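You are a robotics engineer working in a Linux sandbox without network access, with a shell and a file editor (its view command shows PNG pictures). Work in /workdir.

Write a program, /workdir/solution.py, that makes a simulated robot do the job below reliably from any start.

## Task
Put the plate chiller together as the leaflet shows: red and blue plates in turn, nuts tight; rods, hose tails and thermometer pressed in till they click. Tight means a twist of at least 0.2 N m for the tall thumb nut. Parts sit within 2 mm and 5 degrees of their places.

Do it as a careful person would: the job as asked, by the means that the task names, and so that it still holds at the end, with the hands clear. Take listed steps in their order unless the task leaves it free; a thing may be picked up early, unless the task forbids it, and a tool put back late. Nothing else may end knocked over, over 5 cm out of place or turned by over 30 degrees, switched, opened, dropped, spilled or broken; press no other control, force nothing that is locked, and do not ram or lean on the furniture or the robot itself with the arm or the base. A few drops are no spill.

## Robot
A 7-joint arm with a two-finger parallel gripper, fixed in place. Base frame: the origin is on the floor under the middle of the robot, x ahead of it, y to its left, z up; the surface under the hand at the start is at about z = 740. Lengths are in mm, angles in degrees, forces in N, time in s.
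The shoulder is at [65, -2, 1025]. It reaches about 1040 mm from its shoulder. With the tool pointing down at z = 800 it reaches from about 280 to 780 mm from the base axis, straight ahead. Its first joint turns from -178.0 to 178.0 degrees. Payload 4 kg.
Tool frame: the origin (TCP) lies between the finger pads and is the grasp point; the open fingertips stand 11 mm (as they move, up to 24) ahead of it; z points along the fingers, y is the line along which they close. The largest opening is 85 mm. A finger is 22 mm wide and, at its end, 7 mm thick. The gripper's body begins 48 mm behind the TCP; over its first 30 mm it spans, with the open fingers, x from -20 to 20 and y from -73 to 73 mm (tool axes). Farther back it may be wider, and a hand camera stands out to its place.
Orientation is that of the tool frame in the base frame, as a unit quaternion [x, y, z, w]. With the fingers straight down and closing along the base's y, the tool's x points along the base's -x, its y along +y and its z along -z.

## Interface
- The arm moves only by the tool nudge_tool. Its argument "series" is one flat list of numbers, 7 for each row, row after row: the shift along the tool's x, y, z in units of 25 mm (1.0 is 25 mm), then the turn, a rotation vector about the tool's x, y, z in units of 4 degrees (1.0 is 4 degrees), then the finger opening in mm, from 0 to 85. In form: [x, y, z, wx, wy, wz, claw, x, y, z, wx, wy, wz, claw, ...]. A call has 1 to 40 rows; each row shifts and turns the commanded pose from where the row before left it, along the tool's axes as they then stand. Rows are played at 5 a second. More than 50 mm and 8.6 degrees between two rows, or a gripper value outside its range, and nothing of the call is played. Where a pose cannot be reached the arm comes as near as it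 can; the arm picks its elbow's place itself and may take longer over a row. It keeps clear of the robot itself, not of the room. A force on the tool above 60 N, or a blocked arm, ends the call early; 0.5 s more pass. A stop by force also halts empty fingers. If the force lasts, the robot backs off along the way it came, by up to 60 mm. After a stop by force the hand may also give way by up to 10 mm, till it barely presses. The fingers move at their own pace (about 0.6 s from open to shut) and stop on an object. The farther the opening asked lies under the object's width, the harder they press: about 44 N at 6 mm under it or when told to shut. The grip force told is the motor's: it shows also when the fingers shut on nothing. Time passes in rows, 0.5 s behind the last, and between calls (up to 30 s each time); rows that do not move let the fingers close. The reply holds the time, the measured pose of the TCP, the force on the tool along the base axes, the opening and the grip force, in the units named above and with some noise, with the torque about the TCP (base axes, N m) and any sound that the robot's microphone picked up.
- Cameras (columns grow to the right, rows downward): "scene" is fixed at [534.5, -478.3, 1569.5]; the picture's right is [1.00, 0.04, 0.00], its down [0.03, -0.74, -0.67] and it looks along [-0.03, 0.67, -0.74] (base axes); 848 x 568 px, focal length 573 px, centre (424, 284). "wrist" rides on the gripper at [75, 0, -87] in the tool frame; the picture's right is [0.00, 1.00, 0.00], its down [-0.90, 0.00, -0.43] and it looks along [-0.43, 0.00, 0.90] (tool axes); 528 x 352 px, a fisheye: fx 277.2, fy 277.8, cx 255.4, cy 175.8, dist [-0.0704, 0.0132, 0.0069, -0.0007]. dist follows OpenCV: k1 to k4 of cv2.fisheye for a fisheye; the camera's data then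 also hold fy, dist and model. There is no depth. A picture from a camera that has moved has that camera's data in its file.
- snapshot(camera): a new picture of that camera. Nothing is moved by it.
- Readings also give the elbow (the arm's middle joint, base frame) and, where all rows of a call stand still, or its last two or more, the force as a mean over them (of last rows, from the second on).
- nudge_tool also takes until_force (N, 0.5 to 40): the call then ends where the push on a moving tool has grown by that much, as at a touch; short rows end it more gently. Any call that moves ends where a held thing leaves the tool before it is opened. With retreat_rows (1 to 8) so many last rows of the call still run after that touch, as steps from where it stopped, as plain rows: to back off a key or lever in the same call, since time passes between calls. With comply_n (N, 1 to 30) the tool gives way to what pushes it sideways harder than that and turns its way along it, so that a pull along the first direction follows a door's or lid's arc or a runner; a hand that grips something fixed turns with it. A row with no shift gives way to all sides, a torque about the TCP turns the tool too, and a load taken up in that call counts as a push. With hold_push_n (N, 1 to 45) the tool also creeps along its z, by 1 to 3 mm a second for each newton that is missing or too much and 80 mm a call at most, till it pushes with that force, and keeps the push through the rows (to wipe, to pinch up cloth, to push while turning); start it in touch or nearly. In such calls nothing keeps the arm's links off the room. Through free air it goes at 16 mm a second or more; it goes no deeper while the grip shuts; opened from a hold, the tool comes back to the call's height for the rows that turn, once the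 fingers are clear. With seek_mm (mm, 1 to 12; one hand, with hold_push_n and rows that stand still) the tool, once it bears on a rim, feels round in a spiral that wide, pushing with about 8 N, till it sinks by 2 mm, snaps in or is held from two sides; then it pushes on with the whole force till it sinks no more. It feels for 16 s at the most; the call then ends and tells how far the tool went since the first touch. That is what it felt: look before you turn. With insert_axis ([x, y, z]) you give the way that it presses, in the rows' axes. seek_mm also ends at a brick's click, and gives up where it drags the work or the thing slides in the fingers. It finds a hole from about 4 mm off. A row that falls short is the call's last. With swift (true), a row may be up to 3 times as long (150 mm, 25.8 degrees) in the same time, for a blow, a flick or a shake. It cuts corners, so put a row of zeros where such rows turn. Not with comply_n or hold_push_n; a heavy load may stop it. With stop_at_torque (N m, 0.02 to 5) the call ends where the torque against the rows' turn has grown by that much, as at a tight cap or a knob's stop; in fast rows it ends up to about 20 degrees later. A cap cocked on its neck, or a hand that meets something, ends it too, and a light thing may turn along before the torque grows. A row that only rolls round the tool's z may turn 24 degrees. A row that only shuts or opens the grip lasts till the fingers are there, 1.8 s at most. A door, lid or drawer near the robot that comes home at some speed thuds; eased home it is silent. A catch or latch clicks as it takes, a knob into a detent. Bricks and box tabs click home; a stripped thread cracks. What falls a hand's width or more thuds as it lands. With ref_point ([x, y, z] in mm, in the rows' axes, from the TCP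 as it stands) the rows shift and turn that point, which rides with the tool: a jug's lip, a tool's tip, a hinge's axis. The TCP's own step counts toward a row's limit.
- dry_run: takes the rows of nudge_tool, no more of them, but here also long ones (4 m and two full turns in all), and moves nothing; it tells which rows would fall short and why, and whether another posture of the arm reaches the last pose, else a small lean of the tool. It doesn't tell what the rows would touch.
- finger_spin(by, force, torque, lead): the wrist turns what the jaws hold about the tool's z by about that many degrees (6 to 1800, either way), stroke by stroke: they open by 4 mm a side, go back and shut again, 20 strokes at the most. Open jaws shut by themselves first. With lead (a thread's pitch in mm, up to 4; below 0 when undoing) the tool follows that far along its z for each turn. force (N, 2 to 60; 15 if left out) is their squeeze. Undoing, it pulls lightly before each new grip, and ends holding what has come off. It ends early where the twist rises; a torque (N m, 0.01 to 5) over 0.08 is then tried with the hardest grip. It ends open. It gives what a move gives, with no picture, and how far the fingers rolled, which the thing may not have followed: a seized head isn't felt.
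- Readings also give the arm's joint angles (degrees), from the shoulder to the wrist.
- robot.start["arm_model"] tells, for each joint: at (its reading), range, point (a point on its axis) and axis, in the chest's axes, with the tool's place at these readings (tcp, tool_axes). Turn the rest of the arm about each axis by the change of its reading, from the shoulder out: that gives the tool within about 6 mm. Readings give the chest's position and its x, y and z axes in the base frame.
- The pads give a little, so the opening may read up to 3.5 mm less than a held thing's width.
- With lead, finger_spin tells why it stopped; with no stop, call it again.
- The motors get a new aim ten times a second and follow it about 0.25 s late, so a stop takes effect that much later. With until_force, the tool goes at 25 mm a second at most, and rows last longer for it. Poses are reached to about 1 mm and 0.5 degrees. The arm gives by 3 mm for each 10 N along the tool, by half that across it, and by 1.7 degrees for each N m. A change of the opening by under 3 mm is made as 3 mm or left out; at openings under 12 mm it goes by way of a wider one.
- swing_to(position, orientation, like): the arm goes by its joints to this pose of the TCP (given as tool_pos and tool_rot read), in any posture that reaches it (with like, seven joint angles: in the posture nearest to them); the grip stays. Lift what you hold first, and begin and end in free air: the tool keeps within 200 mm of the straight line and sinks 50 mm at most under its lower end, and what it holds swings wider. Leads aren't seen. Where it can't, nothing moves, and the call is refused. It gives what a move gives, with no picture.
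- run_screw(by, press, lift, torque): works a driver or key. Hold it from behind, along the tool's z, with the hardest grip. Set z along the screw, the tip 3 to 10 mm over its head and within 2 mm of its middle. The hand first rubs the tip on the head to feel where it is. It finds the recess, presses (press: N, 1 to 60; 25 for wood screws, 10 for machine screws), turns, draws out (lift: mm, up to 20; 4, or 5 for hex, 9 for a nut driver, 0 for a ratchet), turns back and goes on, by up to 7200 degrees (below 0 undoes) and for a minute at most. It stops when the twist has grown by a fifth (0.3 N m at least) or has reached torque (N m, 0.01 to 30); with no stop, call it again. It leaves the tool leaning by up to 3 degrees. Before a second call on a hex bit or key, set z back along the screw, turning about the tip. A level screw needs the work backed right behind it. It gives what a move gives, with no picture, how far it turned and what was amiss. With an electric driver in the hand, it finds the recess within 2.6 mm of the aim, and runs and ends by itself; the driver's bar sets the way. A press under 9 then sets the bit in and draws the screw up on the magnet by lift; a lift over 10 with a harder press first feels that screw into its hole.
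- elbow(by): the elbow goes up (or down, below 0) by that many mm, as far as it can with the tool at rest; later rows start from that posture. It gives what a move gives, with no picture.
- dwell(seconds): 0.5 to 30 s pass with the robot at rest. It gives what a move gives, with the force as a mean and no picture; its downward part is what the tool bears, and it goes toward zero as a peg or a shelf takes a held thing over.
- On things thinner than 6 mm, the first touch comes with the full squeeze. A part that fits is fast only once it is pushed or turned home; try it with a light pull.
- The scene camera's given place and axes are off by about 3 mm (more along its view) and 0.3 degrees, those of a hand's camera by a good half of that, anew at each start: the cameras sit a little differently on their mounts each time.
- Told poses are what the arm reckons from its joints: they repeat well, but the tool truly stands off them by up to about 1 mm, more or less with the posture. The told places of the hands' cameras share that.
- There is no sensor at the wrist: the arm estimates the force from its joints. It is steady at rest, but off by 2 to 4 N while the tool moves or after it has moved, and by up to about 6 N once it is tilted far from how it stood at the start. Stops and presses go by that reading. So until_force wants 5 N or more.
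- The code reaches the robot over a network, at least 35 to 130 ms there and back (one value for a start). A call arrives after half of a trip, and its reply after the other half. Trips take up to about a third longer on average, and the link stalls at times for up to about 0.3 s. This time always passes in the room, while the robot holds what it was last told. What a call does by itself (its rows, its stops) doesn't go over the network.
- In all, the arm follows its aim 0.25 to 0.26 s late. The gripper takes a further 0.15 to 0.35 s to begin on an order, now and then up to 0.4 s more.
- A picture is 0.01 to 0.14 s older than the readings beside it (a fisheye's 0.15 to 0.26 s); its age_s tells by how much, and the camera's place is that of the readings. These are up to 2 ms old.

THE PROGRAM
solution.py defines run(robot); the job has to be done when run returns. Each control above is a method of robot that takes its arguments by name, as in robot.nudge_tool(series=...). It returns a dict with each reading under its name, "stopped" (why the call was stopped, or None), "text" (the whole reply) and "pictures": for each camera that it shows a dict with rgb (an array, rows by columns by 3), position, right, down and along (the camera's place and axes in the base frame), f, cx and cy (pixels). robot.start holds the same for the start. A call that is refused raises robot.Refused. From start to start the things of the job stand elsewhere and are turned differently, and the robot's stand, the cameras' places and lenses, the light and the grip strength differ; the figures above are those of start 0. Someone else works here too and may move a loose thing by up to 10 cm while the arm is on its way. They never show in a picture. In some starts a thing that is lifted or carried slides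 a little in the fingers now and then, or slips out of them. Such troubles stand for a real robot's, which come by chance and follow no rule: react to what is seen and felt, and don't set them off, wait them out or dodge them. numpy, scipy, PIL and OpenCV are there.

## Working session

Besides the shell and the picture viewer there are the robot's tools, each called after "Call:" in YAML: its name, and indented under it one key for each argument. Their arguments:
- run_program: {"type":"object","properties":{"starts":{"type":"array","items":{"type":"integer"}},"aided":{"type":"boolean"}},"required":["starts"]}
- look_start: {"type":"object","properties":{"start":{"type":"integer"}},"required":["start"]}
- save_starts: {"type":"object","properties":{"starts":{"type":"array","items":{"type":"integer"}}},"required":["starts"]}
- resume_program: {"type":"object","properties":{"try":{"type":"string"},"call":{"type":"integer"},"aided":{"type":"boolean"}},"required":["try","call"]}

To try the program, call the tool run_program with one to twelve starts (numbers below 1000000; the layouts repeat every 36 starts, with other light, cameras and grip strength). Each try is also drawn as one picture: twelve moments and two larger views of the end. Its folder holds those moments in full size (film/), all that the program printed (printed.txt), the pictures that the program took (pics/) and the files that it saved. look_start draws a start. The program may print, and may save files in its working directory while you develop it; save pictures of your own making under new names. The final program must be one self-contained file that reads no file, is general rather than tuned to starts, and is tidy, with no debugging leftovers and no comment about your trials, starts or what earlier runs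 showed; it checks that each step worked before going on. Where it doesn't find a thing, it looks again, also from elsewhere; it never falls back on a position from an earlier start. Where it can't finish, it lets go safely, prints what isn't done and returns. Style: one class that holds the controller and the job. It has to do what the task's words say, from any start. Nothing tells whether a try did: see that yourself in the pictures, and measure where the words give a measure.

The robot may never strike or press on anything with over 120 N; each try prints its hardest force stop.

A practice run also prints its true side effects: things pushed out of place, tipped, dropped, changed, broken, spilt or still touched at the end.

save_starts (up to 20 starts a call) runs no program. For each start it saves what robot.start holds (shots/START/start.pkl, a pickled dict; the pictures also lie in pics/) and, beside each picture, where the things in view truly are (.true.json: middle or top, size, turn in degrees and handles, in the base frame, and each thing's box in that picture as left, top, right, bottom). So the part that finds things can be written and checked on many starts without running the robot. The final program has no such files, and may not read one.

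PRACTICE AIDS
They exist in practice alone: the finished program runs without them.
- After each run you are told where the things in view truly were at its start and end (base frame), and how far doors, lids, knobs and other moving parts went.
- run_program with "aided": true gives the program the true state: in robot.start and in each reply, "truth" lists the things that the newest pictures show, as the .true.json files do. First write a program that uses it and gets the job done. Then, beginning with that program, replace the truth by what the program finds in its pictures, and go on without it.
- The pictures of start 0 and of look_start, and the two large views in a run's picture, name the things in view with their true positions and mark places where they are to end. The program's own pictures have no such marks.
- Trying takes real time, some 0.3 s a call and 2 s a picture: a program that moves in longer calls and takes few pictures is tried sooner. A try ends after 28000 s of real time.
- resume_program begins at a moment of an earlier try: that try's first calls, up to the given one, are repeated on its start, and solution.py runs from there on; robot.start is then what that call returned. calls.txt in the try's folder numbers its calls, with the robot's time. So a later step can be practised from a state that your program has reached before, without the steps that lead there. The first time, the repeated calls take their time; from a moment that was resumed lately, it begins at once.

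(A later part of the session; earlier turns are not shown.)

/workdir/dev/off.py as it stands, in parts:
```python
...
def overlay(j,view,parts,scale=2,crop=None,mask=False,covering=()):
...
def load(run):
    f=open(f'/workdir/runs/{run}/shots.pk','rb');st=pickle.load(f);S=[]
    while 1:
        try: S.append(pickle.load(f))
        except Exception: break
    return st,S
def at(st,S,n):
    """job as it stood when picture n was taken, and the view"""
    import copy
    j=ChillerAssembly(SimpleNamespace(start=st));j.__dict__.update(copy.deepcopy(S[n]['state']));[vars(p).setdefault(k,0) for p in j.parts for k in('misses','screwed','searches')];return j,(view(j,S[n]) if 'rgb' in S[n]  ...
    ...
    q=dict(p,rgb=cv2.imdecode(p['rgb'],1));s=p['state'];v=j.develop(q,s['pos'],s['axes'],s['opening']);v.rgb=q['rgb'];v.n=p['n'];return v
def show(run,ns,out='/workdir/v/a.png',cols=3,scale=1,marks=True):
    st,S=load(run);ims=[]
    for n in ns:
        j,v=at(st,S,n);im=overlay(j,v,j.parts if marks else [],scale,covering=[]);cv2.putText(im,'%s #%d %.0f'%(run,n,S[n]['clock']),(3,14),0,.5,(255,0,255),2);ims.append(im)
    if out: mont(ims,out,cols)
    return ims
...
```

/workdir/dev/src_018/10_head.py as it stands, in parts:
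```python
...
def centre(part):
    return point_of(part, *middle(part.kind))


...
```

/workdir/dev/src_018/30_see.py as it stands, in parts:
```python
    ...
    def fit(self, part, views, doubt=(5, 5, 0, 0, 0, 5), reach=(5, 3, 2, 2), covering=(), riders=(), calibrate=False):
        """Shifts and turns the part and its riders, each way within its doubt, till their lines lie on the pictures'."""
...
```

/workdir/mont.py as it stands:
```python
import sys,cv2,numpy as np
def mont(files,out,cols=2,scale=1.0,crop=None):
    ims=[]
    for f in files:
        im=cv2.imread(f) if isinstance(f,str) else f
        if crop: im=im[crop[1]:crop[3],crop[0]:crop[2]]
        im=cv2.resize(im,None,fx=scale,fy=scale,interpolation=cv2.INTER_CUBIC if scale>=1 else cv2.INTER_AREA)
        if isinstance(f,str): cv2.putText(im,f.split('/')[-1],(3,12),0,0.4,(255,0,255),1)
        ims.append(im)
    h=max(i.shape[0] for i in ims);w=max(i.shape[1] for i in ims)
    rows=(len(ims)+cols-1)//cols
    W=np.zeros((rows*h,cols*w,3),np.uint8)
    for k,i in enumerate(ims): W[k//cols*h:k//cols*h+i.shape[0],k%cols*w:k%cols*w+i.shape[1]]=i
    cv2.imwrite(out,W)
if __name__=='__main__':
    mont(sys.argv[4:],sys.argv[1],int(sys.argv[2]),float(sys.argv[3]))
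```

View /workdir/runs/018_start59/film.png

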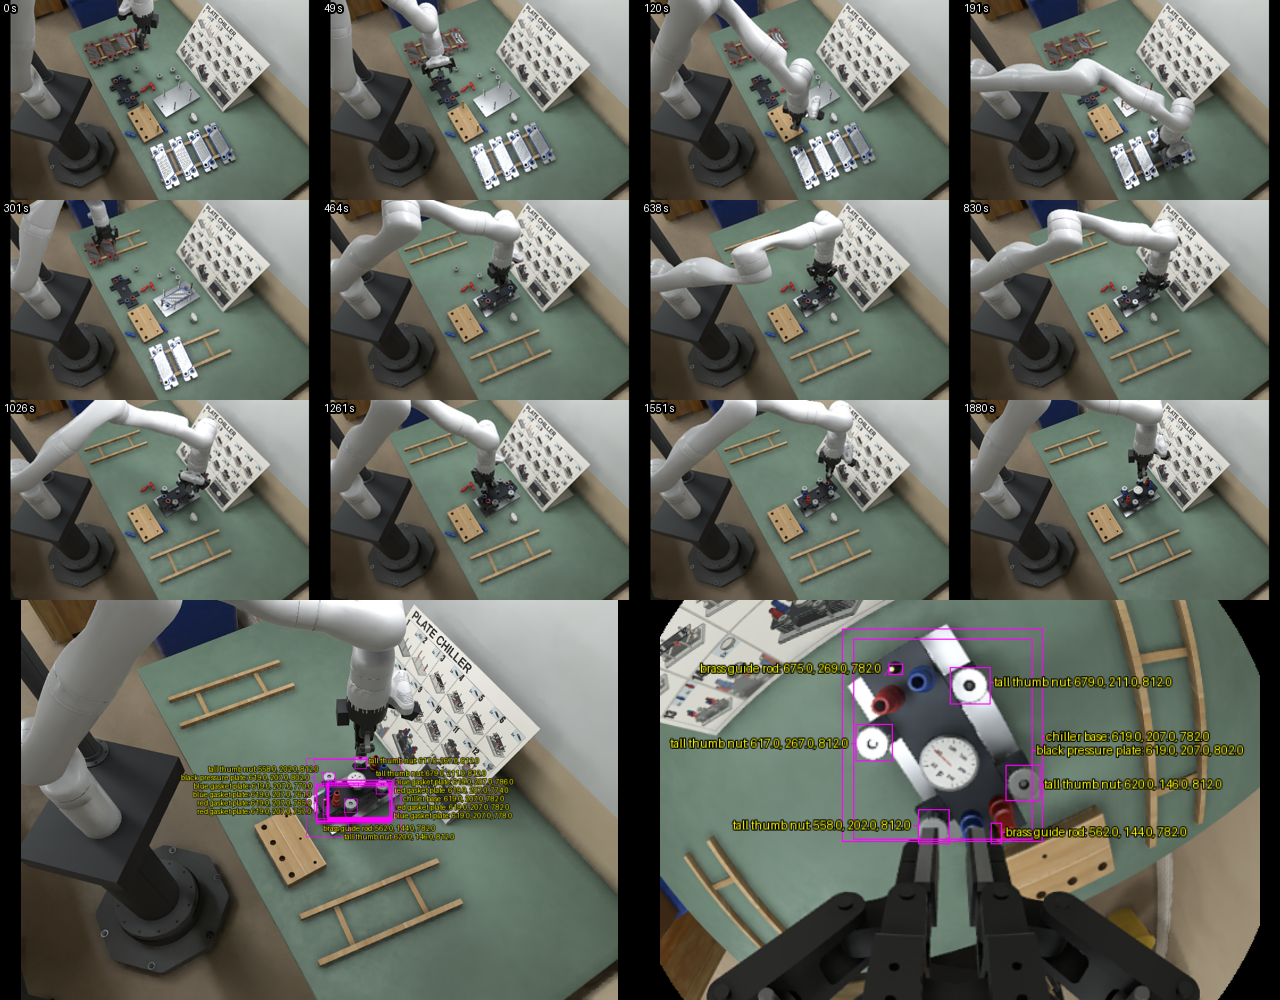

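```bash
cd /workdir; sed -n "/install ('thermometer/,\$p" runs/018_start47/log.txt | cut -c1-210 | head -60
```

```text
1615.1  install ('thermometer', None)
1615.1    take thermometer [ 416.4 -272.4  748.4] y-90.0 t0.4 m0.50 lean 0 open 60 cost 15.0
1620.1     travel: [ 416.7 -273.3  833.3] e[ 0.5 -0.3 -0.5] j[-2.  1. -7.]
1621.6     feel: short -0.5 at [ 416.7 -272.6  811.3] e[ 0.4  0.2 -0.5] ()
1622.7     confirm: #94 False thermometer [ 416.4 -272.4  748.4] y-90.0 t0.4 m0.11
1622.7     !! take the thermometer is not where it was [ 416.9 -272.8  811.7] [-39.2  36.6  -1.8 103.7   0.7  40.1  -7.4]
1624.4   search thermometer [ 416.4 -272.4  748.4] y-90.0 t0.4 m0.11
1629.2     travel: [ 420.4 -268.5  947.6] e[ 0.7 -0.3 -0.7] j[ 21. -10. -81.]
1638.6     travel: [ 414.6 -277.6  947.3] e[ 1.5 -0.8 -1. ] j[-23.  11.  80.]
1639.7    find_anywhere: thermometer [ 415.9 -227.6  754.4] y-148.3 t6.8 m0.55 s0.35 views [95, 96] cpu 66
1657.5     travel: [ 432.4 -205.7  879.5] e[ 1.  -0.5 -0.4] j[ 20. -12. -81.]
1663.3     travel: [ 397.2 -213.6  879.5] e[ 1.4 -0.4 -0.4] j[-3.  1. -1.]
1669.0     travel: [ 404.5 -248.5  879.1] e[ 0.8  0.3 -0.8] j[-27.  17.  78.]
1670.1    find_anywhere: thermometer [ 418.5 -223.1  799.4] y-155.5 t171.0 m0.62 s0.42 views [97, 98, 99] cpu 78
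1670.1   search: #99 thermometer [ 418.5 -223.1  799.4] y-155.5 t171.0 m0.62
1670.1    plan_turn: to [ 531.6 -258.3  765.7] lean 57 width 44 cpu 82
1670.1    take thermometer [ 418.5 -223.1  799.4] y-155.5 t171.0 m0.62 lean 50 open 60 cost 9.6
1688.4      swing: [-37.   25.3  -1.1 103.3   0.3  51.6  93.6]
1693.7          > [ 465.  -253.5  840. ] F [-1.2, 2.5, 0.5] g 60.5 ['out of reach, approached as far as the arm can: row 21 (row 21: joint 6 at its end (1 is at the shoulder)']
1696.1      swing: [-31.1  57.2   1.7  48.8  -0.1 109.2   2.4]
1697.2           > [ 463.3 -253.1  857.2] F [-1.8, 1.0, 0.3] g 60.5 ['out of reach, approached as far as the arm can: row 3 (row 3: joint 6 at its end (1 is at the shoulder)']
1698.0           > [ 463.8 -253.4  854.7] F [1.3, 2.7, 2.2] g 60.5 ['out of reach, approached as far as the arm can: row 1 (row 1: joint 6 at its end (1 is at the shoulder)']
1698.0       !! move the hand did not get where it was sent [ 463.8 -253.4  854.7] [-31.5  70.    0.   37.5   1.3 117.4   1.6]
1699.1    plan_turn: to [ 531.6 -258.3  765.7] lean 57 width 44 cpu 85
1699.1    take thermometer [ 418.5 -223.1  799.4] y-155.5 t171.0 m0.62 lean 50 open 60 cost 9.6
1704.4          > [ 464.1 -253.5  841.1] F [-1.4, 2.0, 0.1] g 60.5 ['out of reach, approached as far as the arm can: row 5 (row 5: joint 6 at its end (1 is at the shoulder)']
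1706.6      swing: [-31.7  56.4  -0.2  49.1   1.1 109.3   1.6]
1707.7           > [ 464.8 -254.1  860.2] F [0.9, 2.3, 1.9] g 60.5 ['out of reach, approached as far as the arm can: row 3 (row 3: joint 6 at its end (1 is at the shoulder)']
1708.5           > [ 464.6 -254.   857.3] F [-1.2, -0.2, -0.8] g 60.5 ['out of reach, approached as far as the arm can: row 1 (row 1: joint 6 at its end (1 is at the shoulder)']
1708.5       !! move the hand did not get where it was sent [ 464.6 -254.   857.3] [-32.2  69.6  -2.1  37.7   2.6 117.1   0.9]
1709.6    plan_turn: to [ 531.6 -258.3  765.7] lean 57 width 44 cpu 90
1709.6    take thermometer [ 418.5 -223.1  799.4] y-155.5 t171.0 m0.62 lean 50 open 60 cost 9.6
1715.6          > [ 463.9 -253.7  842.8] F [-1.4, 1.2, 0.4] g 60.5 ['out of reach, approached as far as the arm can: row 5 (row 5: joint 6 at its end (1 is at the shoulder)']
1717.5      swing: [-31.2  56.6   1.1  48.6   0.3 109.6   2.1]
1718.6           > [ 464.3 -253.9  860.3] F [-2.8, 0.4, 1.2] g 60.5 ['out of reach, approached as far as the arm can: row 3 (row 3: joint 6 at its end (1 is at the shoulder)']
1719.4           > [ 464.1 -254.2  857.6] F [-0.6, 0.4, 1.5] g 60.5 ['out of reach, approached as far as the arm can: row 1 (row 1: joint 6 at its end (1 is at the shoulder)']
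1719.4       !! move the hand did not get where it was sent [ 464.1 -254.2  857.6] [-32.2  69.5  -2.1  37.9   2.7 117.1   0.9]
1720.3    plan_turn: to [ 531.6 -258.3  765.7] lean 57 width 44 cpu 94
1720.3    take thermometer [ 418.5 -223.1  799.4] y-155.5 t171.0 m0.62 lean 50 open 60 cost 9.6
1726.6          > [ 464.5 -252.9  842.3] F [-0.6, 2.3, -0.1] g 60.5 ['out of reach, approached as far as the arm can: row 5 (row 5: joint 6 at its end (1 is at the shoulder)']
1728.6      swing: [-31.6  56.4   0.1  48.9   1.  109.3   1.7]
1729.8           > [ 464.8 -253.9  860.5] F [-0.2, 1.7, 1.5] g 60.5 ['out of reach, approached as far as the arm can: row 3 (row 3: joint 6 at its end (1 is at the shoulder)']
1730.5           > [ 464.7 -253.8  857.9] F [-0.7, -0.4, 1.2] g 60.5 ['out of reach, approached as far as the arm can: row 1 (row 1: joint 6 at its end (1 is at the shoulder)']
1730.5       !! move the hand did not get where it was sent [ 464.7 -253.8  857.9] [-32.2  69.4  -2.3  38.    2.8 116.9   0.8]
1731.5    plan_turn: to [ 531.6 -258.3  765.7] lean 57 width 44 cpu 98
1731.5    take thermometer [ 418.5 -223.1  799.4] y-155.5 t171.0 m0.62 lean 50 open 60 cost 9.6
1736.9          > [ 464.6 -253.9  843.4] F [-1.6, 1.4, 0.2] g 60.5 ['out of reach, approached as far as the arm can: row 5 (row 5: joint 6 at its end (1 is at the shoulder)']
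1738.7      swing: [-31.2  56.7   1.   48.6   0.4 109.7   2.2]
1739.9           > [ 464.9 -253.9  860.2] F [-1.2, 1.3, 1.8] g 60.5 ['out of reach, approached as far as the arm can: row 3 (row 3: joint 6 at its end (1 is at the shoulder)']
1740.7           > [ 464.5 -253.3  857.7] F [-1.4, 0.9, 1.0] g 60.5 ['out of reach, approached as far as the arm can: row 1 (row 1: joint 6 at its end (1 is at the shoulder)']
1740.7       !! move the hand did not get where it was sent [ 464.5 -253.3  857.7] [-32.2  69.9  -2.4  37.3   2.9 117.7   0.8]
1741.6    plan_turn: to [ 531.6 -258.3  765.7] lean 57 width 44 cpu 102
1741.6    take thermometer [ 418.5 -223.1  799.4] y-155.5 t171.0 m0.62 lean 50 open 60 cost 9.6
1746.9          > [ 464.7 -253.6  841.6] F [-1.3, 2.7, 0.5] g 60.5 ['out of reach, approached as far as the arm can: row 5 (row 5: joint 6 at its end (1 is at the shoulder)']
1748.9      swing: [-31.   56.5   1.9  48.8  -0.2 109.5   2.4]
1750.0           > [ 465.1 -253.7  860.3] F [-0.9, 3.1, 1.8] g 60.5 ['out of reach, approached as far as the arm can: row 3 (row 3: joint 6 at its end (1 is at the shoulder)']
1750.8           > [ 464.2 -254.3  857.7] F [-1.2, 0.8, 2.0] g 60.5 ['out of reach, approached as far as the arm can: row 1 (row 1: joint 6 at its end (1 is at the shoulder)']
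1750.8       !! move the hand did not get where it was sent [ 464.2 -254.3  857.7] [-32.2  69.5  -1.9  37.8   2.5 117.1   0.8]
1751.8    plan_turn: to [ 531.6 -258.3  765.7] lean 57 width 44 cpu 105
1751.8    take thermometer [ 418.5 -223.1  799.4] y-155.5 t171.0 m0.62 lean 50 open 60 cost 9.6
```

```bash
cd /workdir; sed -n "/install ('thermometer/,\$p" runs/018_start51/log.txt | grep -v "travel:\|swing:" | cut -c1-210 | head -40; grep -h thermometer runs/018_start{47,51,59}/log.txt | grep "^   *thermo"
```

```text
1852.4  install ('thermometer', None)
1852.4    take thermometer [ 432.4 -274.9  741.5] y8.2 t42.6 m0.63 lean 43 open 60 cost 1.0
1857.3     feel: short 0.2 at [ 474.7 -268.9  788.6] e[-0.1 -0.2  0.4] ()
1858.5     confirm: #103 False thermometer [ 432.4 -274.9  741.5] y8.2 t42.6 m0.23
1858.5     !! take the thermometer is not where it was [ 474.9 -268.7  788.7] [-21.5  69.7  -1.   49.9  20.3  99.   25. ]
1860.4   search thermometer [ 432.4 -274.9  741.5] y8.2 t42.6 m0.23
1876.8    find_anywhere: thermometer [ 432.  -275.3  741.5] y6.9 t42.6 m0.67 s0.45 views [104, 105] cpu 89
1876.8   search: #105 thermometer [ 432.  -275.3  741.5] y6.9 t42.6 m0.67
1876.8    take thermometer [ 432.  -275.3  741.5] y6.9 t42.6 m0.67 lean 43 open 60 cost 1.0
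1889.6     feel: short 0.2 at [ 474.5 -270.7  788.6] e[-0.  -0.5  0.4] ()
1890.7     confirm: #106 False thermometer [ 432.  -275.3  741.5] y6.9 t42.6 m0.15
1890.7     !! take the thermometer is not where it was [ 474.7 -270.6  788.8] [-20.2  69.8   4.1  49.3  15.9  98.9  27.1]
1892.8   search thermometer [ 432.  -275.3  741.5] y6.9 t42.6 m0.15
1912.2    find_anywhere: thermometer [ 431.9 -274.9  741.5] y6.1 t42.6 m0.70 s0.47 views [107, 108] cpu 97
1947.9    find_anywhere: thermometer [ 432.  -274.8  741.5] y7.1 t42.6 m0.58 s0.39 views [109, 110, 111] cpu 103
1947.9   search: #111 thermometer [ 432.  -274.8  741.5] y7.1 t42.6 m0.58
1947.9    take thermometer [ 432.  -274.8  741.5] y7.1 t42.6 m0.58 lean 43 open 60 cost 1.0
1964.0     feel: short -0.3 at [ 474.3 -270.2  788.1] e[-0.3 -0.7 -0.1] ()
1965.2     confirm: #112 False thermometer [ 432.  -274.8  741.5] y7.1 t42.6 m0.20
1965.2     !! take the thermometer is not where it was [ 474.4 -270.   788.3] [-14.9  70.   18.4  50.4   5.1  97.   33.4]
1967.3   search thermometer [ 432.  -274.8  741.5] y7.1 t42.6 m0.20
1987.6    find_anywhere: thermometer [ 431.6 -275.1  741.5] y6.4 t42.6 m0.69 s0.46 views [113, 114] cpu 111
2023.6    find_anywhere: thermometer [ 432.  -274.7  741.5] y7.0 t42.6 m0.59 s0.40 views [115, 116, 117] cpu 118
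2023.6   search: #117 thermometer [ 432.  -274.7  741.5] y7.0 t42.6 m0.59
2023.6    take thermometer [ 432.  -274.7  741.5] y7.0 t42.6 m0.59 lean 43 open 60 cost 1.0
2040.5     feel: short -0.2 at [ 474.8 -269.1  787.6] e[ 0.3  0.3 -0.6] ()
2041.6     confirm: #118 False thermometer [ 432.  -274.7  741.5] y7.0 t42.6 m0.16
2041.6     !! take the thermometer is not where it was [ 474.8 -269.1  787.8] [-14.7  70.1  18.7  50.5   4.9  97.   33.3]
2043.6   search thermometer [ 432.  -274.7  741.5] y7.0 t42.6 m0.16
2063.9    find_anywhere: thermometer [ 431.8 -275.1  741.5] y7.7 t42.6 m0.68 s0.45 views [119, 120] cpu 126
2100.3    find_anywhere: thermometer [ 431.9 -274.5  741.5] y6.1 t42.6 m0.58 s0.39 views [121, 122, 123] cpu 133
2100.3   search: #123 thermometer [ 431.9 -274.5  741.5] y6.1 t42.6 m0.58
2100.3    take thermometer [ 431.9 -274.5  741.5] y6.1 t42.6 m0.58 lean 43 open 60 cost 0.9
2117.4     feel: short 0.2 at [ 474.6 -270.   788.4] e[ 0.1 -0.1  0.2] ()
2118.5     confirm: #124 False thermometer [ 431.9 -274.5  741.5] y6.1 t42.6 m0.16
2118.5     !! take the thermometer is not where it was [ 474.7 -269.9  788.3] [-15.3  70.5  18.4  49.5   4.7  98.   32.5]
2120.5   search thermometer [ 431.9 -274.5  741.5] y6.1 t42.6 m0.16
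2141.1    find_anywhere: thermometer [ 431.7 -275.3  741.5] y7.2 t42.6 m0.67 s0.46 views [125, 126] cpu 141
2177.2    find_anywhere: thermometer [ 431.9 -274.4  741.5] y5.0 t42.6 m0.57 s0.38 views [127, 128, 129] cpu 148
2177.2   search: #129 thermometer [ 431.9 -274.4  741.5] y5.0 t42.6 m0.57
      thermometer [ 417.2 -227.   748.4] y-90.2 t0.4 m0.50
      thermometer [ 432.4 -274.9  741.5] y8.2 t42.6 m0.63
      thermometer [698.9 117.  741.5] y25.0 t42.6 m0.58
```

```bash
cd /workdir; for s in 71 85; do echo == $s; sed -n "/sight_cover/,\$p" runs/018_start$s/log.txt | grep -v "travel:\|swing:\|feel:" | cut -c1-210 | head -48 | tail -32; done
```

```text
== 71
1430.8   install ('tail', None)
1430.8     plan_turn: to [620.3  59.6 768.8] lean 50 width 18 cpu 67
1430.8     take blue hose tail [599.5  67.2 749. ] y123.5 t90.0 m0.48 lean 40 open 34 cost 8.3
1444.1      confirm: #88 True blue hose tail [598.9  66.9 749. ] y123.3 t90.0 m0.48
1449.4     take: open 18.0 F50 at [ 8.9  0.  33.3]
1465.5     take blue hose tail [610.   75.4 740. ] y-22.1 t0.0 m0.48 lean 0 open 29 cost 0.0
1475.8      confirm: #89 True blue hose tail [609.2  74.2 740. ] y-22.1 t0.0 m0.45
1480.7     take: open 13.7 F49 at [ 0.2  0.  53.1]
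1485.1      sight_hold: #90 at [ 0.2 -0.  52.9] m0.40 tilt 0.1
1485.1       confirm: #90 True base [509.1 281.  740. ] y135.1 t0.0 m0.54
1487.4     line_up: miss [ -0.    0.6 -15.8]
1503.9           > [474.1 337.4 872.8] F [-7.0, -3.7, 29.3] g 0.0 ['heard: snap']
1505.5     press_home: clicked True
1505.5   install: done cpu 68 wall 5396
1505.5   install ('tail', None)
1505.5     plan_turn: to [439.6 424.3 766. ] lean 0 width 18 cpu 75
1505.5     take red hose tail [594.9 372.4 749. ] y-97.3 t90.0 m0.49 lean 0 open 34 cost 2.4
1518.8      confirm: #91 True red hose tail [594.3 371.  749. ] y-96.2 t90.0 m0.45
1523.7     take: open 18.0 F50 at [20.2  0.  17.3]
1532.2          > [439.4 424.9 766.4] F [-1.1, 0.7, 0.2] g 17.3 ['stopped in row 9: touch']
1535.4     plan_turn: to [424.1 438.8 770.3] lean 45 width 18 cpu 79
1535.4     take red hose tail [458.7 422.9 749. ] y173.3 t90.0 m0.45 lean 45 open 34 cost 7.1
1550.4      confirm: #92 True red hose tail [460.4 422.1 749. ] y173.5 t90.0 m0.46
1555.9     take: open 17.6 F50 at [-10.   -0.   34.3]
1571.9     take red hose tail [433.7 427.8 740. ] y-69.3 t0.0 m0.46 lean 0 open 29 cost 0.0
1581.6      confirm: #93 True red hose tail [433.4 426.6 740. ] y-69.3 t0.0 m0.43
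1586.6     take: open 14.0 F50 at [-0.3  0.  52.7]
1590.5      sight_hold: #94 at [-0.3 -0.  52.1] m0.47 tilt 0.0
1590.5       confirm: #94 True base [508.5 281.3 740. ] y135.2 t0.0 m0.53
1592.9     line_up: miss [ -0.3  -0.3 -15. ]
1594.9          > [564.8 248.1 853.4] F [-2.2, 0.5, 1.7] g 13.7 ['stopped in row 6: touch']
1612.0           > [566.4 248.2 872.8] F [-12.6, -6.8, 44.9] g 0.0 ['heard: snap']
== 85
1393.3     plan_turn: to [367.6 408.3 765.5] lean 60 width 18 cpu 73
1393.3     take red hose tail [373.9 388.  749. ] y4.5 t90.0 m0.57 lean 30 open 34 cost 4.0
1405.4      confirm: #90 True red hose tail [371.7 387.8 749. ] y5.3 t90.0 m0.53
1410.5     take: open 17.9 F46 at [-11.7  -0.   28.4]
1421.5     take red hose tail [382.1 400.1 740. ] y84.3 t0.0 m0.53 lean 0 open 29 cost 0.1
1434.7      confirm: #91 True red hose tail [380. 400. 740.] y84.3 t0.0 m0.51
1439.7     take: open 13.6 F46 at [-0.1 -0.  54. ]
1447.7      sight_hold: #92 at [-0.1  0.  54.2] m0.47 tilt 0.0
1447.7       confirm: #92 True base [533.1 272.4 740. ] y162.4 t0.0 m0.60
1449.7     line_up: miss [ -0.3  -0.3 -15.8]
1451.8          > [599.  266.5 854.3] F [3.5, 0.4, -0.7] g 13.6 ['stopped in row 6: touch']
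1468.3           > [600.6 267.3 872.8] F [-12.0, -8.0, 45.4] g 0.0 ['heard: snap']
1468.3      press: 45 [600.6 267.3 872.8] F[-12.0, -8.0, 45.4] clicked True
1469.8       !! move the hand did not get where it was sent [594.9 266.3 891.1] [ 20.3  47.1 -13.   65.   10.5  68.6  69.5]
1471.9     plan_turn: to [594.6 108.3 765.5] lean 60 width 18 cpu 78
1471.9     take blue hose tail [581.8  73.1 749. ] y-60.2 t90.0 m0.54 lean 30 open 34 cost 6.4
1484.2      confirm: #93 True blue hose tail [581.9  74.9 749. ] y-61.2 t90.0 m0.50
1489.5     take: open 17.9 F47 at [-12.7  -0.   29.5]
1503.3     take blue hose tail [587.1 123.9 740. ] y-13.8 t0.0 m0.50 lean 0 open 29 cost 0.1
1516.5      confirm: #94 True blue hose tail [585.6 124.  740. ] y-13.8 t0.0 m0.43
1521.5     take: open 13.1 F47 at [-0.2 -0.  53.2]
1529.3      sight_hold: #95 at [-0.2 -0.  52.8] m0.39 tilt 0.1
1529.3       confirm: #95 True base [533.3 272.8 740. ] y162.5 t0.0 m0.61
1531.6     line_up: miss [ -0.2  -0.1 -15.6]
1547.7           > [476.6 305.4 872.8] F [-4.6, -6.7, 27.7] g 0.0 ['heard: snap']
1549.2     press_home: clicked True
1549.2   install: done cpu 79 wall 5219
1549.2   install ('tail', None)
1549.2     plan_turn: to [641.7  40.4 771.8] lean 40 width 18 cpu 81
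1549.2     take blue hose tail [623.6 -81.8 749. ] y-113.7 t90.0 m0.66 lean 50 open 34 cost 9.5
1563.6      confirm: #96 True blue hose tail [618.8 -79.9 749. ] y-110.5 t90.0 m0.44
1569.2     take: open 17.9 F46 at [-7.5  0.  34.5]
```

```bash
cd /workdir; sed -n "/^1594.9/,\$p" runs/018_start71/log.txt | cut -c1-210 | head -30; echo; sed -n "/^1449.7/,/^1471.9/p" runs/018_start85/log.txt | cut -c1-210; echo; grep -h "press_home\|heard: snap\|press: \|!! move" runs/018_*/log.txt | awk '$1>1200' | cut -c1-170
```

```text
1594.9          > [564.8 248.1 853.4] F [-2.2, 0.5, 1.7] g 13.7 ['stopped in row 6: touch']
1594.9     feel: short 2.3 at [564.8 248.1 853.4] e[0.4 1.6 2.3] (7.0, 3.0)
1596.4     feel: short 9.1 at [564.8 248.2 853.2] e[0.4 1.7 9.1] (22.0, 2.0)
1604.7      feel: short 0.2 at [565.3 247.7 879.2] e[ 0.6 -0.1  0.2] (7.0, 3.0)
1609.9      feel: short 17.4 at [567.6 248.8 873.4] e[ 2.9  1.  17.4] (40.0, 1.0)
1612.0           > [566.4 248.2 872.8] F [-12.6, -6.8, 44.9] g 0.0 ['heard: snap']
1612.0      press: 45 [566.4 248.2 872.8] F[-12.6, -6.8, 44.9] clicked True
1613.5       !! move the hand did not get where it was sent [563.3 247.1 893.8] [ 13.8  43.6 -23.4  74.3  17.7  65.4  37.5]
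1615.6     plan_turn: to [660.8 220.5 766. ] lean 0 width 18 cpu 83
1615.6     take blue hose tail [674.2 239.8 749. ] y98.9 t90.0 m0.58 lean 0 open 34 cost 1.5
1620.7      travel: [671.1 260.1 815.8] e[ 0.2 -0.4 -0.4] j[-25.  24.  65.]
1622.3      feel: short 0.1 at [671.  260.6 794.3] e[0.1 0.1 0.1] ()
1623.3      confirm: #95 True blue hose tail [673.7 238.8 749. ] y98.2 t90.0 m0.48
1625.8      feel: short 0.2 at [671.  259.  766.2] e[ 0.3 -0.6  0.2] ()
1628.5     take: open 18.0 F50 at [-20.2  -0.   17.6]
1629.8     travel: [660.9 220.1 790.6] e[ 0.1 -0.4  0.6] j[-25.  24.  66.]
1632.5          > [661.6 219.8 766.6] F [-1.5, 2.3, 0.6] g 18.0 ['stopped in row 9: touch']
1632.5     feel: short 3.6 at [661.6 219.8 766.6] e[ 0.8 -0.7  3.6] (5.0, 3.0)
1635.7     plan_turn: to [663.  180.9 765.5] lean 60 width 18 cpu 87
1635.7     take blue hose tail [664.7 199.8 749. ] y98.8 t90.0 m0.48 lean 30 open 34 cost 6.7
1643.2       swing: [19.8 52.7 -0.5 50.3  0.4 77.2 78.7]
1645.4      travel: [656.3 252.6 817.1] e[-0.3 -0.1  0.3] j[12. 16. 63.]
1646.9      feel: short -0.1 at [657.9 241.7 797.7] e[-0.3 -0.1 -0.1] ()
1648.0      confirm: #96 True blue hose tail [667.1 200.9 749. ] y99.8 t90.0 m0.33
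1650.8      feel: short -0.5 at [663.3 225.9 767.8] e[ 0.5 -0.1 -0.5] ()
1653.2     take: open 17.6 F50 at [-12.4   0.   29.3]
1658.3     travel: [663.  180.5 790.1] e[-0.  -0.4  0.6] j[-28. -31. 121.]
1660.7     feel: short 1.8 at [664.  180.8 764.3] e[ 1.  -0.1  1.8] (5.0, 3.0)
1663.9     take blue hose tail [661.1 199.9 740. ] y-157.2 t0.0 m0.33 lean 0 open 29 cost 0.1
1667.7       swing: [-11.5  65.5  -2.9  52.2 -52.6  90.1 122.4]

1449.7     line_up: miss [ -0.3  -0.3 -15.8]
1451.8          > [599.  266.5 854.3] F [3.5, 0.4, -0.7] g 13.6 ['stopped in row 6: touch']
1451.8     feel: short 0.9 at [599.  266.5 854.3] e[ 1.1 -0.1  0.9] (7.0, 3.0)
1453.2     feel: short 7.7 at [599.3 266.8 854.1] e[1.4 0.2 7.7] (22.0, 2.0)
1461.0      feel: short -1.0 at [599.  267.3 878.2] e[ 0.8  0.5 -1. ] (7.0, 3.0)
1466.2      feel: short 17.5 at [601.8 268.1 873.7] e[ 3.6  1.3 17.5] (40.0, 1.0)
1468.3           > [600.6 267.3 872.8] F [-12.0, -8.0, 45.4] g 0.0 ['heard: snap']
1468.3      press: 45 [600.6 267.3 872.8] F[-12.0, -8.0, 45.4] clicked True
1469.8       !! move the hand did not get where it was sent [594.9 266.3 891.1] [ 20.3  47.1 -13.   65.   10.5  68.6  69.5]
1471.9     plan_turn: to [594.6 108.3 765.5] lean 60 width 18 cpu 78

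1392.8           > [ 533.3 -141.6  873.2] F [-9.4, 3.7, 32.0] g 0.0 ['heard: snap']
1394.3     press_home: clicked True
1464.8           > [ 562.  -144.2  873.2] F [-5.4, 3.1, 28.9] g 0.0 ['heard: snap']
1466.3     press_home: clicked True
1539.8           > [540.2 -15.  873.2] F [-8.0, 0.2, 32.2] g 0.0 ['heard: snap']
1541.3     press_home: clicked True
1613.5           > [567.9 -16.4 873.2] F [-9.5, 1.2, 30.0] g 0.0 ['heard: snap']
1615.1     press_home: clicked True
1698.0       !! move the hand did not get where it was sent [ 463.8 -253.4  854.7] [-31.5  70.    0.   37.5   1.3 117.4   1.6]
1708.5       !! move the hand did not get where it was sent [ 464.6 -254.   857.3] [-32.2  69.6  -2.1  37.7   2.6 117.1   0.9]
1719.4       !! move the hand did not get where it was sent [ 464.1 -254.2  857.6] [-32.2  69.5  -2.1  37.9   2.7 117.1   0.9]
1730.5       !! move the hand did not get where it was sent [ 464.7 -253.8  857.9] [-32.2  69.4  -2.3  38.    2.8 116.9   0.8]
1740.7       !! move the hand did not get where it was sent [ 464.5 -253.3  857.7] [-32.2  69.9  -2.4  37.3   2.9 117.7   0.8]
1750.8       !! move the hand did not get where it was sent [ 464.2 -254.3  857.7] [-32.2  69.5  -1.9  37.8   2.5 117.1   0.8]
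1760.7       !! move the hand did not get where it was sent [ 464.2 -253.7  857.3] [-31.9  69.6  -1.7  37.8   2.5 117.2   1. ]
1770.5       !! move the hand did not get where it was sent [ 464.2 -253.3  857.1] [-32.   69.5  -1.6  38.    2.3 117.    1.1]
1780.8       !! move the hand did not get where it was sent [ 465.  -254.9  857.9] [-32.7  69.9  -4.   37.    4.  117.6   0.1]
1523.9           > [557.7 -20.5 872.8] F [-6.9, 0.5, 29.8] g 0.0 ['heard: snap']
1525.6     press_home: clicked True
1673.6           > [529.4 -24.8 872.9] F [-10.4, -0.5, 33.3] g 0.0 ['heard: snap']
1675.4     press_home: clicked True
1745.1           > [ 547.7 -151.2  872.9] F [-8.1, 1.6, 28.9] g 0.0 ['heard: snap']
1746.7     press_home: clicked True
1850.8           > [ 575.9 -146.8  872.9] F [-8.1, 3.4, 29.7] g 0.0 ['heard: snap']
1852.4     press_home: clicked True
1381.2           > [566.7 168.9 872.8] F [-7.7, -4.4, 28.8] g 0.0 ['heard: snap']
1382.8     press_home: clicked True
1462.3           > [588.5 150.  873.1] F [-7.2, -2.8, 27.1] g 0.0 ['heard: snap']
1464.0     press_home: clicked True
1570.9           > [651.  264.  873.1] F [-8.3, -6.1, 23.5] g 0.0 ['heard: snap']
1572.6     press_home: clicked True
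1729.3           > [673.4 244.6 872.9] F [-6.7, -5.1, 22.0] g 0.0 ['heard: snap']
1731.1     press_home: clicked True
1857.4    press: 10 [614.8 206.6 848. ] F[-0.5, -2.7, 1.8] clicked False
1874.5          > [619.7 205.6 852.1] F [-9.8, -6.0, 30.0] g 0.0 ['heard: snap']
1876.2    press_home: clicked True
1414.0           > [ 332.7 -400.   872.6] F [-3.2, 7.6, 30.2] g 0.0 ['heard: snap']
1415.5     press_home: clicked True
1547.3           > [ 228.3 -478.6  872.8] F [-2.8, 5.1, 27.8] g 0.0 ['heard: snap']
1548.8     press_home: clicked True
1630.2          > [ 311.2 -381.3  852.8] F [0.4, 1.7, 2.1] g 13.7 ['heard: snap', 'stopped in row 5: touch']
1714.2           > [ 250.1 -497.6  872.7] F [-4.8, 6.3, 26.9] g 0.0 ['heard: snap']
1715.7     press_home: clicked True
1758.3          > [ 281.3 -439.   851.7] F [-5.2, 9.1, 37.6] g 0.0 ['heard: snap']
1759.8    press_home: clicked True
1479.0           > [437.3 515.6 872.7] F [-4.8, -6.5, 23.8] g 0.0 ['heard: snap']
1480.8     press_home: clicked True
1576.2           > [506.1 405.4 872.9] F [-6.5, -4.6, 25.8] g 0.0 ['heard: snap']
1577.8     press_home: clicked True
1655.4           > [417.  495.6 872.8] F [-4.4, -6.2, 24.3] g 0.0 ['heard: snap']
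1657.0     press_home: clicked True
1754.7           > [526.9 424.8 872.8] F [-5.2, -3.3, 21.9] g 0.0 ['heard: snap']
1756.3     press_home: clicked True
2000.8         > [473.6 456.6 829.9] F [1.1, 1.0, 2.3] g 42.9 ['heard: snap', 'stopped in row 11: touch']
1459.8           > [556.1 256.2 872.6] F [-7.1, -3.4, 26.5] g 0.0 ['heard: snap']
1461.3     press_home: clicked True
1534.0           > [581.7 271.6 872.7] F [-6.5, -3.7, 26.7] g 0.0 ['heard: snap']
1535.5     press_home: clicked True
1607.8           > [515.1 380.8 872.5] F [-5.2, -3.2, 26.6] g 0.0 ['heard: snap']
1609.3     press_home: clicked True
1690.8     press: 10 [488.2 364.9 853.1] F[6.1, 3.6, 7.3] clicked False
1692.1          > [489.1 365.5 851.9] F [6.3, 3.0, 16.3] g 13.2 ['heard: snap']
1743.1          > [536.3 318.2 851.5] F [-7.2, -6.1, 30.7] g 0.0 ['heard: snap']
1744.6    press_home: clicked True
1429.3           > [454.4 317.9 872.7] F [-7.2, -5.4, 29.2] g 0.0 ['heard: snap']
1430.8     press_home: clicked True
1503.9           > [474.1 337.4 872.8] F [-7.0, -3.7, 29.3] g 0.0 ['heard: snap']
1505.5     press_home: clicked True
1612.0           > [566.4 248.2 872.8] F [-12.6, -6.8, 44.9] g 0.0 ['heard: snap']
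1612.0      press: 45 [566.4 248.2 872.8] F[-12.6, -6.8, 44.9] clicked True
1613.5       !! move the hand did not get where it was sent [563.3 247.1 893.8] [ 13.8  43.6 -23.4  74.3  17.7  65.4  37.5]
1705.9           > [543.7 228.  872.8] F [-9.0, -3.9, 25.4] g 0.0 ['heard: snap']
1707.4     press_home: clicked True
1616.6           > [453.4 455.6 873.2] F [-3.7, -4.3, 25.4] g 0.0 ['heard: snap']
1618.3     press_home: clicked True
1714.7           > [432.  435.2 873. ] F [-4.6, -7.1, 25.8] g 0.0 ['heard: snap']
1716.3     press_home: clicked True
1816.3           > [517.6 340.8 872.9] F [-5.6, -5.3, 24.9] g 0.0 ['heard: snap']
1817.8     press_home: clicked True
1904.9           > [538.4 360.7 873. ] F [-7.2, -4.4, 24.6] g 0.0 ['heard: snap']
1906.4     press_home: clicked True
1936.7    press: 10 [485.6 392.9 842.6] F[0.6, 2.6, 3.2] clicked False
1952.6          > [486.1 397.3 852.1] F [-5.9, -7.1, 32.2] g 0.0 ['heard: snap']
1954.1    press_home: clicked True
1391.8           > [468.5 278.7 872.9] F [-6.8, -5.7, 30.5] g 0.0 ['heard: snap']
1393.3     press_home: clicked True
1468.3           > [600.6 267.3 872.8] F [-12.0, -8.0, 45.4] g 0.0 ['heard: snap']
1468.3      press: 45 [600.6 267.3 872.8] F[-12.0, -8.0, 45.4] clicked True
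1469.8       !! move the hand did not get where it was sent [594.9 266.3 891.1] [ 20.3  47.1 -13.   65.   10.5  68.6  69.5]
1547.7           > [476.6 305.4 872.8] F [-4.6, -6.7, 27.7] g 0.0 ['heard: snap']
1549.2     press_home: clicked True
1625.3           > [589.5 239.7 872.9] F [-5.1, -3.3, 25.3] g 0.0 ['heard: snap']
1626.8     press_home: clicked True
1604.0           > [580.9 299.3 873.2] F [-6.8, -3.7, 24.9] g 0.0 ['heard: snap']
1605.5     press_home: clicked True
1741.7           > [568.6 272.1 873.4] F [-7.6, -4.7, 25.5] g 0.0 ['heard: snap']
1743.2     press_home: clicked True
1842.1           > [451.5 320.7 873.2] F [-7.2, -4.1, 29.2] g 0.0 ['heard: snap']
1843.8     press_home: clicked True
1920.3           > [462.1 347.  873.1] F [-6.4, -6.9, 30.6] g 0.0 ['heard: snap']
1921.9     press_home: clicked True
1959.8          > [515.5 310.8 852.2] F [-10.1, -6.7, 35.1] g 0.0 ['heard: snap']
1961.3    press_home: clicked True
```

```bash
cd /workdir; grep -H "confirm.*\(tail\|thermo\)" runs/018_*/log.txt | sed 's#runs/018_start##; s#/log.txt##' | awk '$0~/False/ || $NF<"m0.40"' | cut -c1-170;  sed -n "/install ('nut/,\$p" runs/018_start90/log.txt | grep -v "travel:\|swing:\|twist" | cut -c1-200 | sed -n '/slipped/,$p' | head -70
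```

```text
47:1253.0      confirm: #76 False red hose tail [291.7  76.  749. ] y83.4 t90.0 m0.05
47:1622.7     confirm: #94 False thermometer [ 416.4 -272.4  748.4] y-90.0 t0.4 m0.11
51:1394.6      confirm: #80 False red hose tail [ 400.5 -398.1  749. ] y68.1 t90.0 m0.34
51:1435.6      confirm: #83 True blue hose tail [ 221.8 -381.6  749. ] y-6.5 t90.0 m0.39
51:1490.3      confirm: #85 True blue hose tail [ 508.9 -423.7  740. ] y-94.0 t0.0 m0.38
51:1538.9      confirm: #87 False red hose tail [ 406.8 -399.2  747.2] y-1.4 t82.0 m0.00
51:1639.9      confirm: #94 True red hose tail [ 484.6 -374.   740. ] y-24.6 t0.0 m0.36
51:1713.8      confirm: #97 True blue hose tail [ 536.4 -322.2  740. ] y58.7 t0.0 m0.35
51:1818.1      confirm: #101 True red hose tail [ 434.6 -422.1  740. ] y-75.9 t0.0 m0.37
51:1858.5     confirm: #103 False thermometer [ 432.4 -274.9  741.5] y8.2 t42.6 m0.23
51:1890.7     confirm: #106 False thermometer [ 432.  -275.3  741.5] y6.9 t42.6 m0.15
51:1965.2     confirm: #112 False thermometer [ 432.  -274.8  741.5] y7.1 t42.6 m0.20
51:2041.6     confirm: #118 False thermometer [ 432.  -274.7  741.5] y7.0 t42.6 m0.16
51:2118.5     confirm: #124 False thermometer [ 431.9 -274.5  741.5] y6.1 t42.6 m0.16
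51:2195.4     confirm: #130 False thermometer [ 431.9 -274.4  741.5] y5.0 t42.6 m0.20
51:2271.4     confirm: #136 False thermometer [ 432.  -274.7  741.5] y6.6 t42.6 m0.18
51:2342.4     confirm: #142 False thermometer [ 431.9 -274.7  741.5] y7.1 t42.6 m0.17
51:2421.2     confirm: #148 False thermometer [ 432.1 -274.8  741.5] y6.9 t42.6 m0.20
51:2499.0     confirm: #154 False thermometer [ 431.9 -274.6  741.5] y6.2 t42.6 m0.17
59:1502.4      confirm: #84 True red hose tail [460.5 300.7 749. ] y-85.1 t90.0 m0.36
59:1740.3     confirm: #94 False thermometer [698.9 117.  741.5] y25.0 t42.6 m0.32
59:1773.2     confirm: #97 True thermometer [699.7 119.7 741.5] y22.1 t42.6 m0.35
59:1796.8     confirm: #98 False thermometer [677.8 128.8 741.5] y-38.1 t42.6 m0.28
65:1450.9      confirm: #85 False blue hose tail [ 117.3 -317.8  749. ] y46.9 t90.0 m0.33
65:1486.0      confirm: #88 True blue hose tail [ 113.8 -317.1  749. ] y46.2 t90.0 m0.33
65:1588.1      confirm: #92 True red hose tail [ 233.2 -383.8  749. ] y157.9 t90.0 m0.33
65:1726.1     confirm: #98 True thermometer [ 195.6 -771.3  741.5] y161.1 t42.6 m0.39
66:1514.4      confirm: #88 True blue hose tail [314.8 346.2 749. ] y-45.6 t90.0 m0.38
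66:1592.6      confirm: #91 True red hose tail [211.3 374.6 749. ] y-167.5 t90.0 m0.39
71:1370.0      confirm: #85 True red hose tail [226.7 149.7 749. ] y56.0 t90.0 m0.34
71:1648.0      confirm: #96 True blue hose tail [667.1 200.9 749. ] y99.8 t90.0 m0.33
78:1415.7      confirm: #88 False blue hose tail [310.6 294.6 749. ] y166.7 t90.0 m0.30
78:1485.0      confirm: #92 False blue hose tail [367.5 274.9 749. ] y-105.0 t90.0 m0.00
78:1650.7      confirm: #102 True red hose tail [559.2  37.8 749. ] y147.3 t90.0 m0.39
78:1725.4      confirm: #105 True blue hose tail [393.4 268.1 749. ] y-104.0 t90.0 m0.39
85:1592.9      confirm: #97 True blue hose tail [635.7  25.4 740. ] y166.0 t0.0 m0.39
93:1618.8      confirm: #98 False blue hose tail [493.4 -62.7 749. ] y-59.5 t90.0 m0.01
 754.5        !! send the thumb nut slipped out of the fingers [456.9 471.4 900.2] [ 37.7  52.  -29.5  57.6  23.6  75.5 -18.2]
 756.6    search thumb nut [456.9 471.4 872.4] y0.1 t0.0 m0.52
 775.0     find_anywhere: thumb nut [262.  586.6 770.7] y122.4 t137.2 m0.34 s0.22 views [61, 62] cpu 76
 804.0     find_anywhere: thumb nut [237.4 597.3 756.2] y49.0 t83.3 m0.36 s0.23 views [63, 64, 65] cpu 85
 804.0    search: #65 thumb nut [237.4 597.3 759.2] y49.0 t83.3 m0.36
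 804.0     take thumb nut [568.2 386.  740. ] y0.0 t0.0 m0.64 lean 0 open 42 cost 1.8
 821.5      feel: short -0.4 at [568.  385.6 802.4] e[-0.2 -0.4 -0.4] ()
 822.5      confirm: #66 True thumb nut [568.6 385.1 740. ] y0.0 t0.0 m0.53
 825.5      feel: short -0.9 at [568.1 384.8 765.9] e[-0.5 -0.3 -0.9] ()
 828.3     take: open 25.6 F40 at [ 0.4 -0.  26.2]
 831.7      sight_hold: #67 at [ 0.4 -0.  32.5] m0.49 tilt 0.1
 831.7       confirm: #67 True base [495.2 311.1 740. ] y134.5 t0.0 m0.63
 833.7     line_up: miss [  0.3  -0.7 -21.7]
 835.7          > [435.6 314.  843.4] F [0.0, -0.6, -3.5] g 24.4 ['stopped in row 7: touch']
 835.7     feel: short 7.6 at [435.6 314.  843.4] e[1.1 0.7 7.6] (6.0, 3.0)
 839.0       confirm: #68 True base [495.  311.3 740. ] y134.7 t0.0 m0.60
 839.0     lies_right: True d[ 0.6  0.1 -0.2] thumb nut [434.8 313.2 805.1] y-45.3 t0.0 m0.56
 839.0   install: done cpu 86 wall 2056
 841.7     confirm: #69 True base [495.  311.3 740. ] y134.6 t0.0 m0.61
 844.4    feel: short 0.1 at [433.8 312.4 841.7] e[-0.4 -0.7  0.1] ()
 925.8   install ('nut', None)
 925.8     take thumb nut [745.7 177.9 740. ] y0.0 t0.0 m0.61 lean 0 open 42 cost 0.0
 934.7      feel: short -0.4 at [745.7 178.  802.4] e[ 0.   0.1 -0.4] ()
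 935.8      confirm: #70 True thumb nut [745.5 176.7 740. ] y0.0 t0.0 m0.52
 938.7      feel: short -0.4 at [745.6 176.6 766.4] e[ 0.1 -0.1 -0.4] ()
 941.3     take: open 25.2 F0 at [ 0. -0. 27.]
 948.3      sight_hold: #71 at [-0.1 -0.1 45.2] m0.32 tilt 0.0
 948.3       confirm: #71 True base [494.6 311.5 740. ] y134.4 t0.0 m0.60
 950.2     line_up: miss [ -0.1  -0.9 -21.1]
 951.4          > [495.9 251.8 870.4] F [-1.4, -2.6, 0.2] g 24.8 ['stopped in row 3: touch']
 951.4     feel: short 21.9 at [495.9 251.8 870.4] e[-0.   0.6 21.9] (6.0, 3.0)
 957.0          > [498.2 255.4 856. ] F [1.8, 0.7, -1.1] g 24.8 ['the tool went since the first touch: [2.3, 3.8, -14.4]', 'stopped in row 8: it sank and bears again, or is held from two sides']
 957.0     press: 9 [498.2 255.4 856. ] F[1.8, 0.7, -1.1] clicked True
 958.2          > [498.2 255.5 856. ] F [1.3, 0.4, -1.1] g 24.8 ['stopped in row 3: touch']
 958.2     feel: short 7.5 at [498.2 255.5 856. ] e[0.  0.1 7.5] (6.0, 3.0)
 961.6       confirm: #72 True base [494.6 311.5 740. ] y134.5 t0.0 m0.54
 961.6     lies_right: False d[ 0.  -0.1  0.1] thumb nut [495.5 250.6 805.4] y-45.5 t0.0 m0.12
 961.6     !! set_nut the thumb nut does not sit on its stud [498.3 255.7 865.6] [29.2 36.3 -1.2 90.6  0.8 51.8 -1.3]
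 962.7    search thumb nut [495.5 250.7 805.3] y-45.5 t0.0 m0.32
 978.2     find_anywhere: thumb nut [500.5 282.3 824.9] y-78.8 t169.6 m0.33 s0.17 views [73, 74] cpu 98
1009.6     find_anywhere: thumb nut [500.9 283.1 829.5] y30.2 t171.3 m0.28 s0.17 views [75, 76, 77] cpu 107
1009.6    search: #77 thumb nut [500.9 283.1 829.5] y30.2 t171.3 m0.28
1009.6     plan_turn: to [633.9 237.4 764.1] lean 54 width 26 cpu 109
1009.6     take thumb nut [500.9 283.1 829.5] y30.2 t171.3 m0.28 lean 45 open 42 cost 9.5
1025.8      feel: short 0.9 at [498.3 316.4 854.6] e[ 0.2 -0.1  1.3] ()
1026.9      confirm: #78 False thumb nut [500.9 283.1 829.5] y30.2 t171.3 m0.28
1026.9      !! take the thumb nut is not where it was [498.2 316.6 853.8] [ 50.3  69.5  -0.8  39.1  28.6 107.3  38.9]
1028.1    search thumb nut [500.9 283.1 829.5] y30.2 t171.3 m0.28
1045.0     find_anywhere: thumb nut [493.1 268.  807.5] y136.4 t74.3 m0.40 s0.21 views [79, 80] cpu 121
1078.1     find_anywhere: thumb nut [501.2 283.1 828.9] y33.1 t168.8 m0.31 s0.19 views [81, 82, 83] cpu 136
1078.1    search: #83 thumb nut [501.2 283.1 828.9] y33.1 t168.8 m0.31
1078.1     plan_turn: to [633.6 237.6 762.9] lean 59 width 26 cpu 138
1078.1     take thumb nut [501.2 283.1 828.9] y33.1 t168.8 m0.31 lean 30 open 42 cost 8.9
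1099.4      feel: short 0.8 at [485.7 302.8 861.6] e[ 0.1 -0.   1. ] ()
1100.5      confirm: #84 False thumb nut [501.2 283.1 828.9] y33.1 t168.8 m0.27
1100.5      !! take the thumb nut is not where it was [485.6 303.2 861.8] [47.3 46.9 -7.2 79.2 34.8 71.1 50.4]
1101.6    search thumb nut [501.2 283.1 828.9] y33.1 t168.8 m0.27
1119.5     find_anywhere: thumb nut [489.8 268.4 807.7] y2.7 t79.5 m0.55 s0.32 views [85, 86] cpu 150
1152.2     find_anywhere: thumb nut [489.1 269.7 806.7] y59.5 t77.2 m0.47 s0.22 views [87, 88, 89] cpu 167
1152.2    search: #89 thumb nut [489.1 269.7 807.2] y59.5 t77.2 m0.47
1152.2     plan_turn: to [437.5 228.3 765.6] lean 0 width 26 cpu 169
1152.2     take thumb nut [489.1 269.7 807.2] y59.5 t77.2 m0.47 lean 0 open 42 cost 6.8
1177.0      feel: short -0.9 at [498.9 284.5 860.5] e[-0.2  0.5 -0.9] ()
1178.1      confirm: #90 True thumb nut [489.8 269.  807.2] y59.4 t77.2 m0.55
1181.3           > [499.5 283.5 828.8] F [2.9, -0.5, 0.3] g 41.6 ['stopped in row 7: touch']
1181.3      feel: short 4.6 at [499.5 283.5 828.8] e[-0.3  0.2  4.6] ()
1181.3      !! take the fingers met something beside the thumb nut [499.5 283.5 828.8] [31.2 42.  -2.6 87.5  2.4 50.7 19.8]
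1182.7    search thumb nut [489.8 269.  807.2] y59.4 t77.2 m0.55
1199.2     find_anywhere: None views [91, 92] cpu 182
1239.8     find_anywhere: thumb nut [509.  577.7 746.2] y30.0 t42.6 m0.29 s0.16 views [91, 92, 93, 94, 95, 96, 97, 98, 99] cpu 205
```

```bash
cd /workdir/dev; cat > t1.py <<'E'
from off import *
ims=[]
for run,n,kind in (('018_start51',103,'thermometer'),('018_start51',106,'thermometer'),('018_start59',94,'thermometer'),('018_start59',98,'thermometer'),('018_start65',98,'thermometer'),('018_start51',80,'tail'),('018_start65',85,'tail'),('018_start78',88,'tail'),('018_start71',96,'tail')):
    st,S=load(run);j,v=at(st,S,n)
    p=min((p for p in j.parts if p.kind==kind and not p.fixed),key=lambda p:np.linalg.norm(centre(p)-j.pos))
    j.fit(p,[v],(3,3,0,0,0,4))
    im=overlay(j,v,[p],3,crop=(centre(p),(520,400)),mask=True);cv2.putText(im,'%s #%d m%.2f'%(run,n,p.match),(3,14),0,.5,(255,0,255),2);ims.append(im)
mont(ims,'/workdir/v/a.png',3)
E
OMP_NUM_THREADS=1 python3 t1.py
```

```text
(no output)
```

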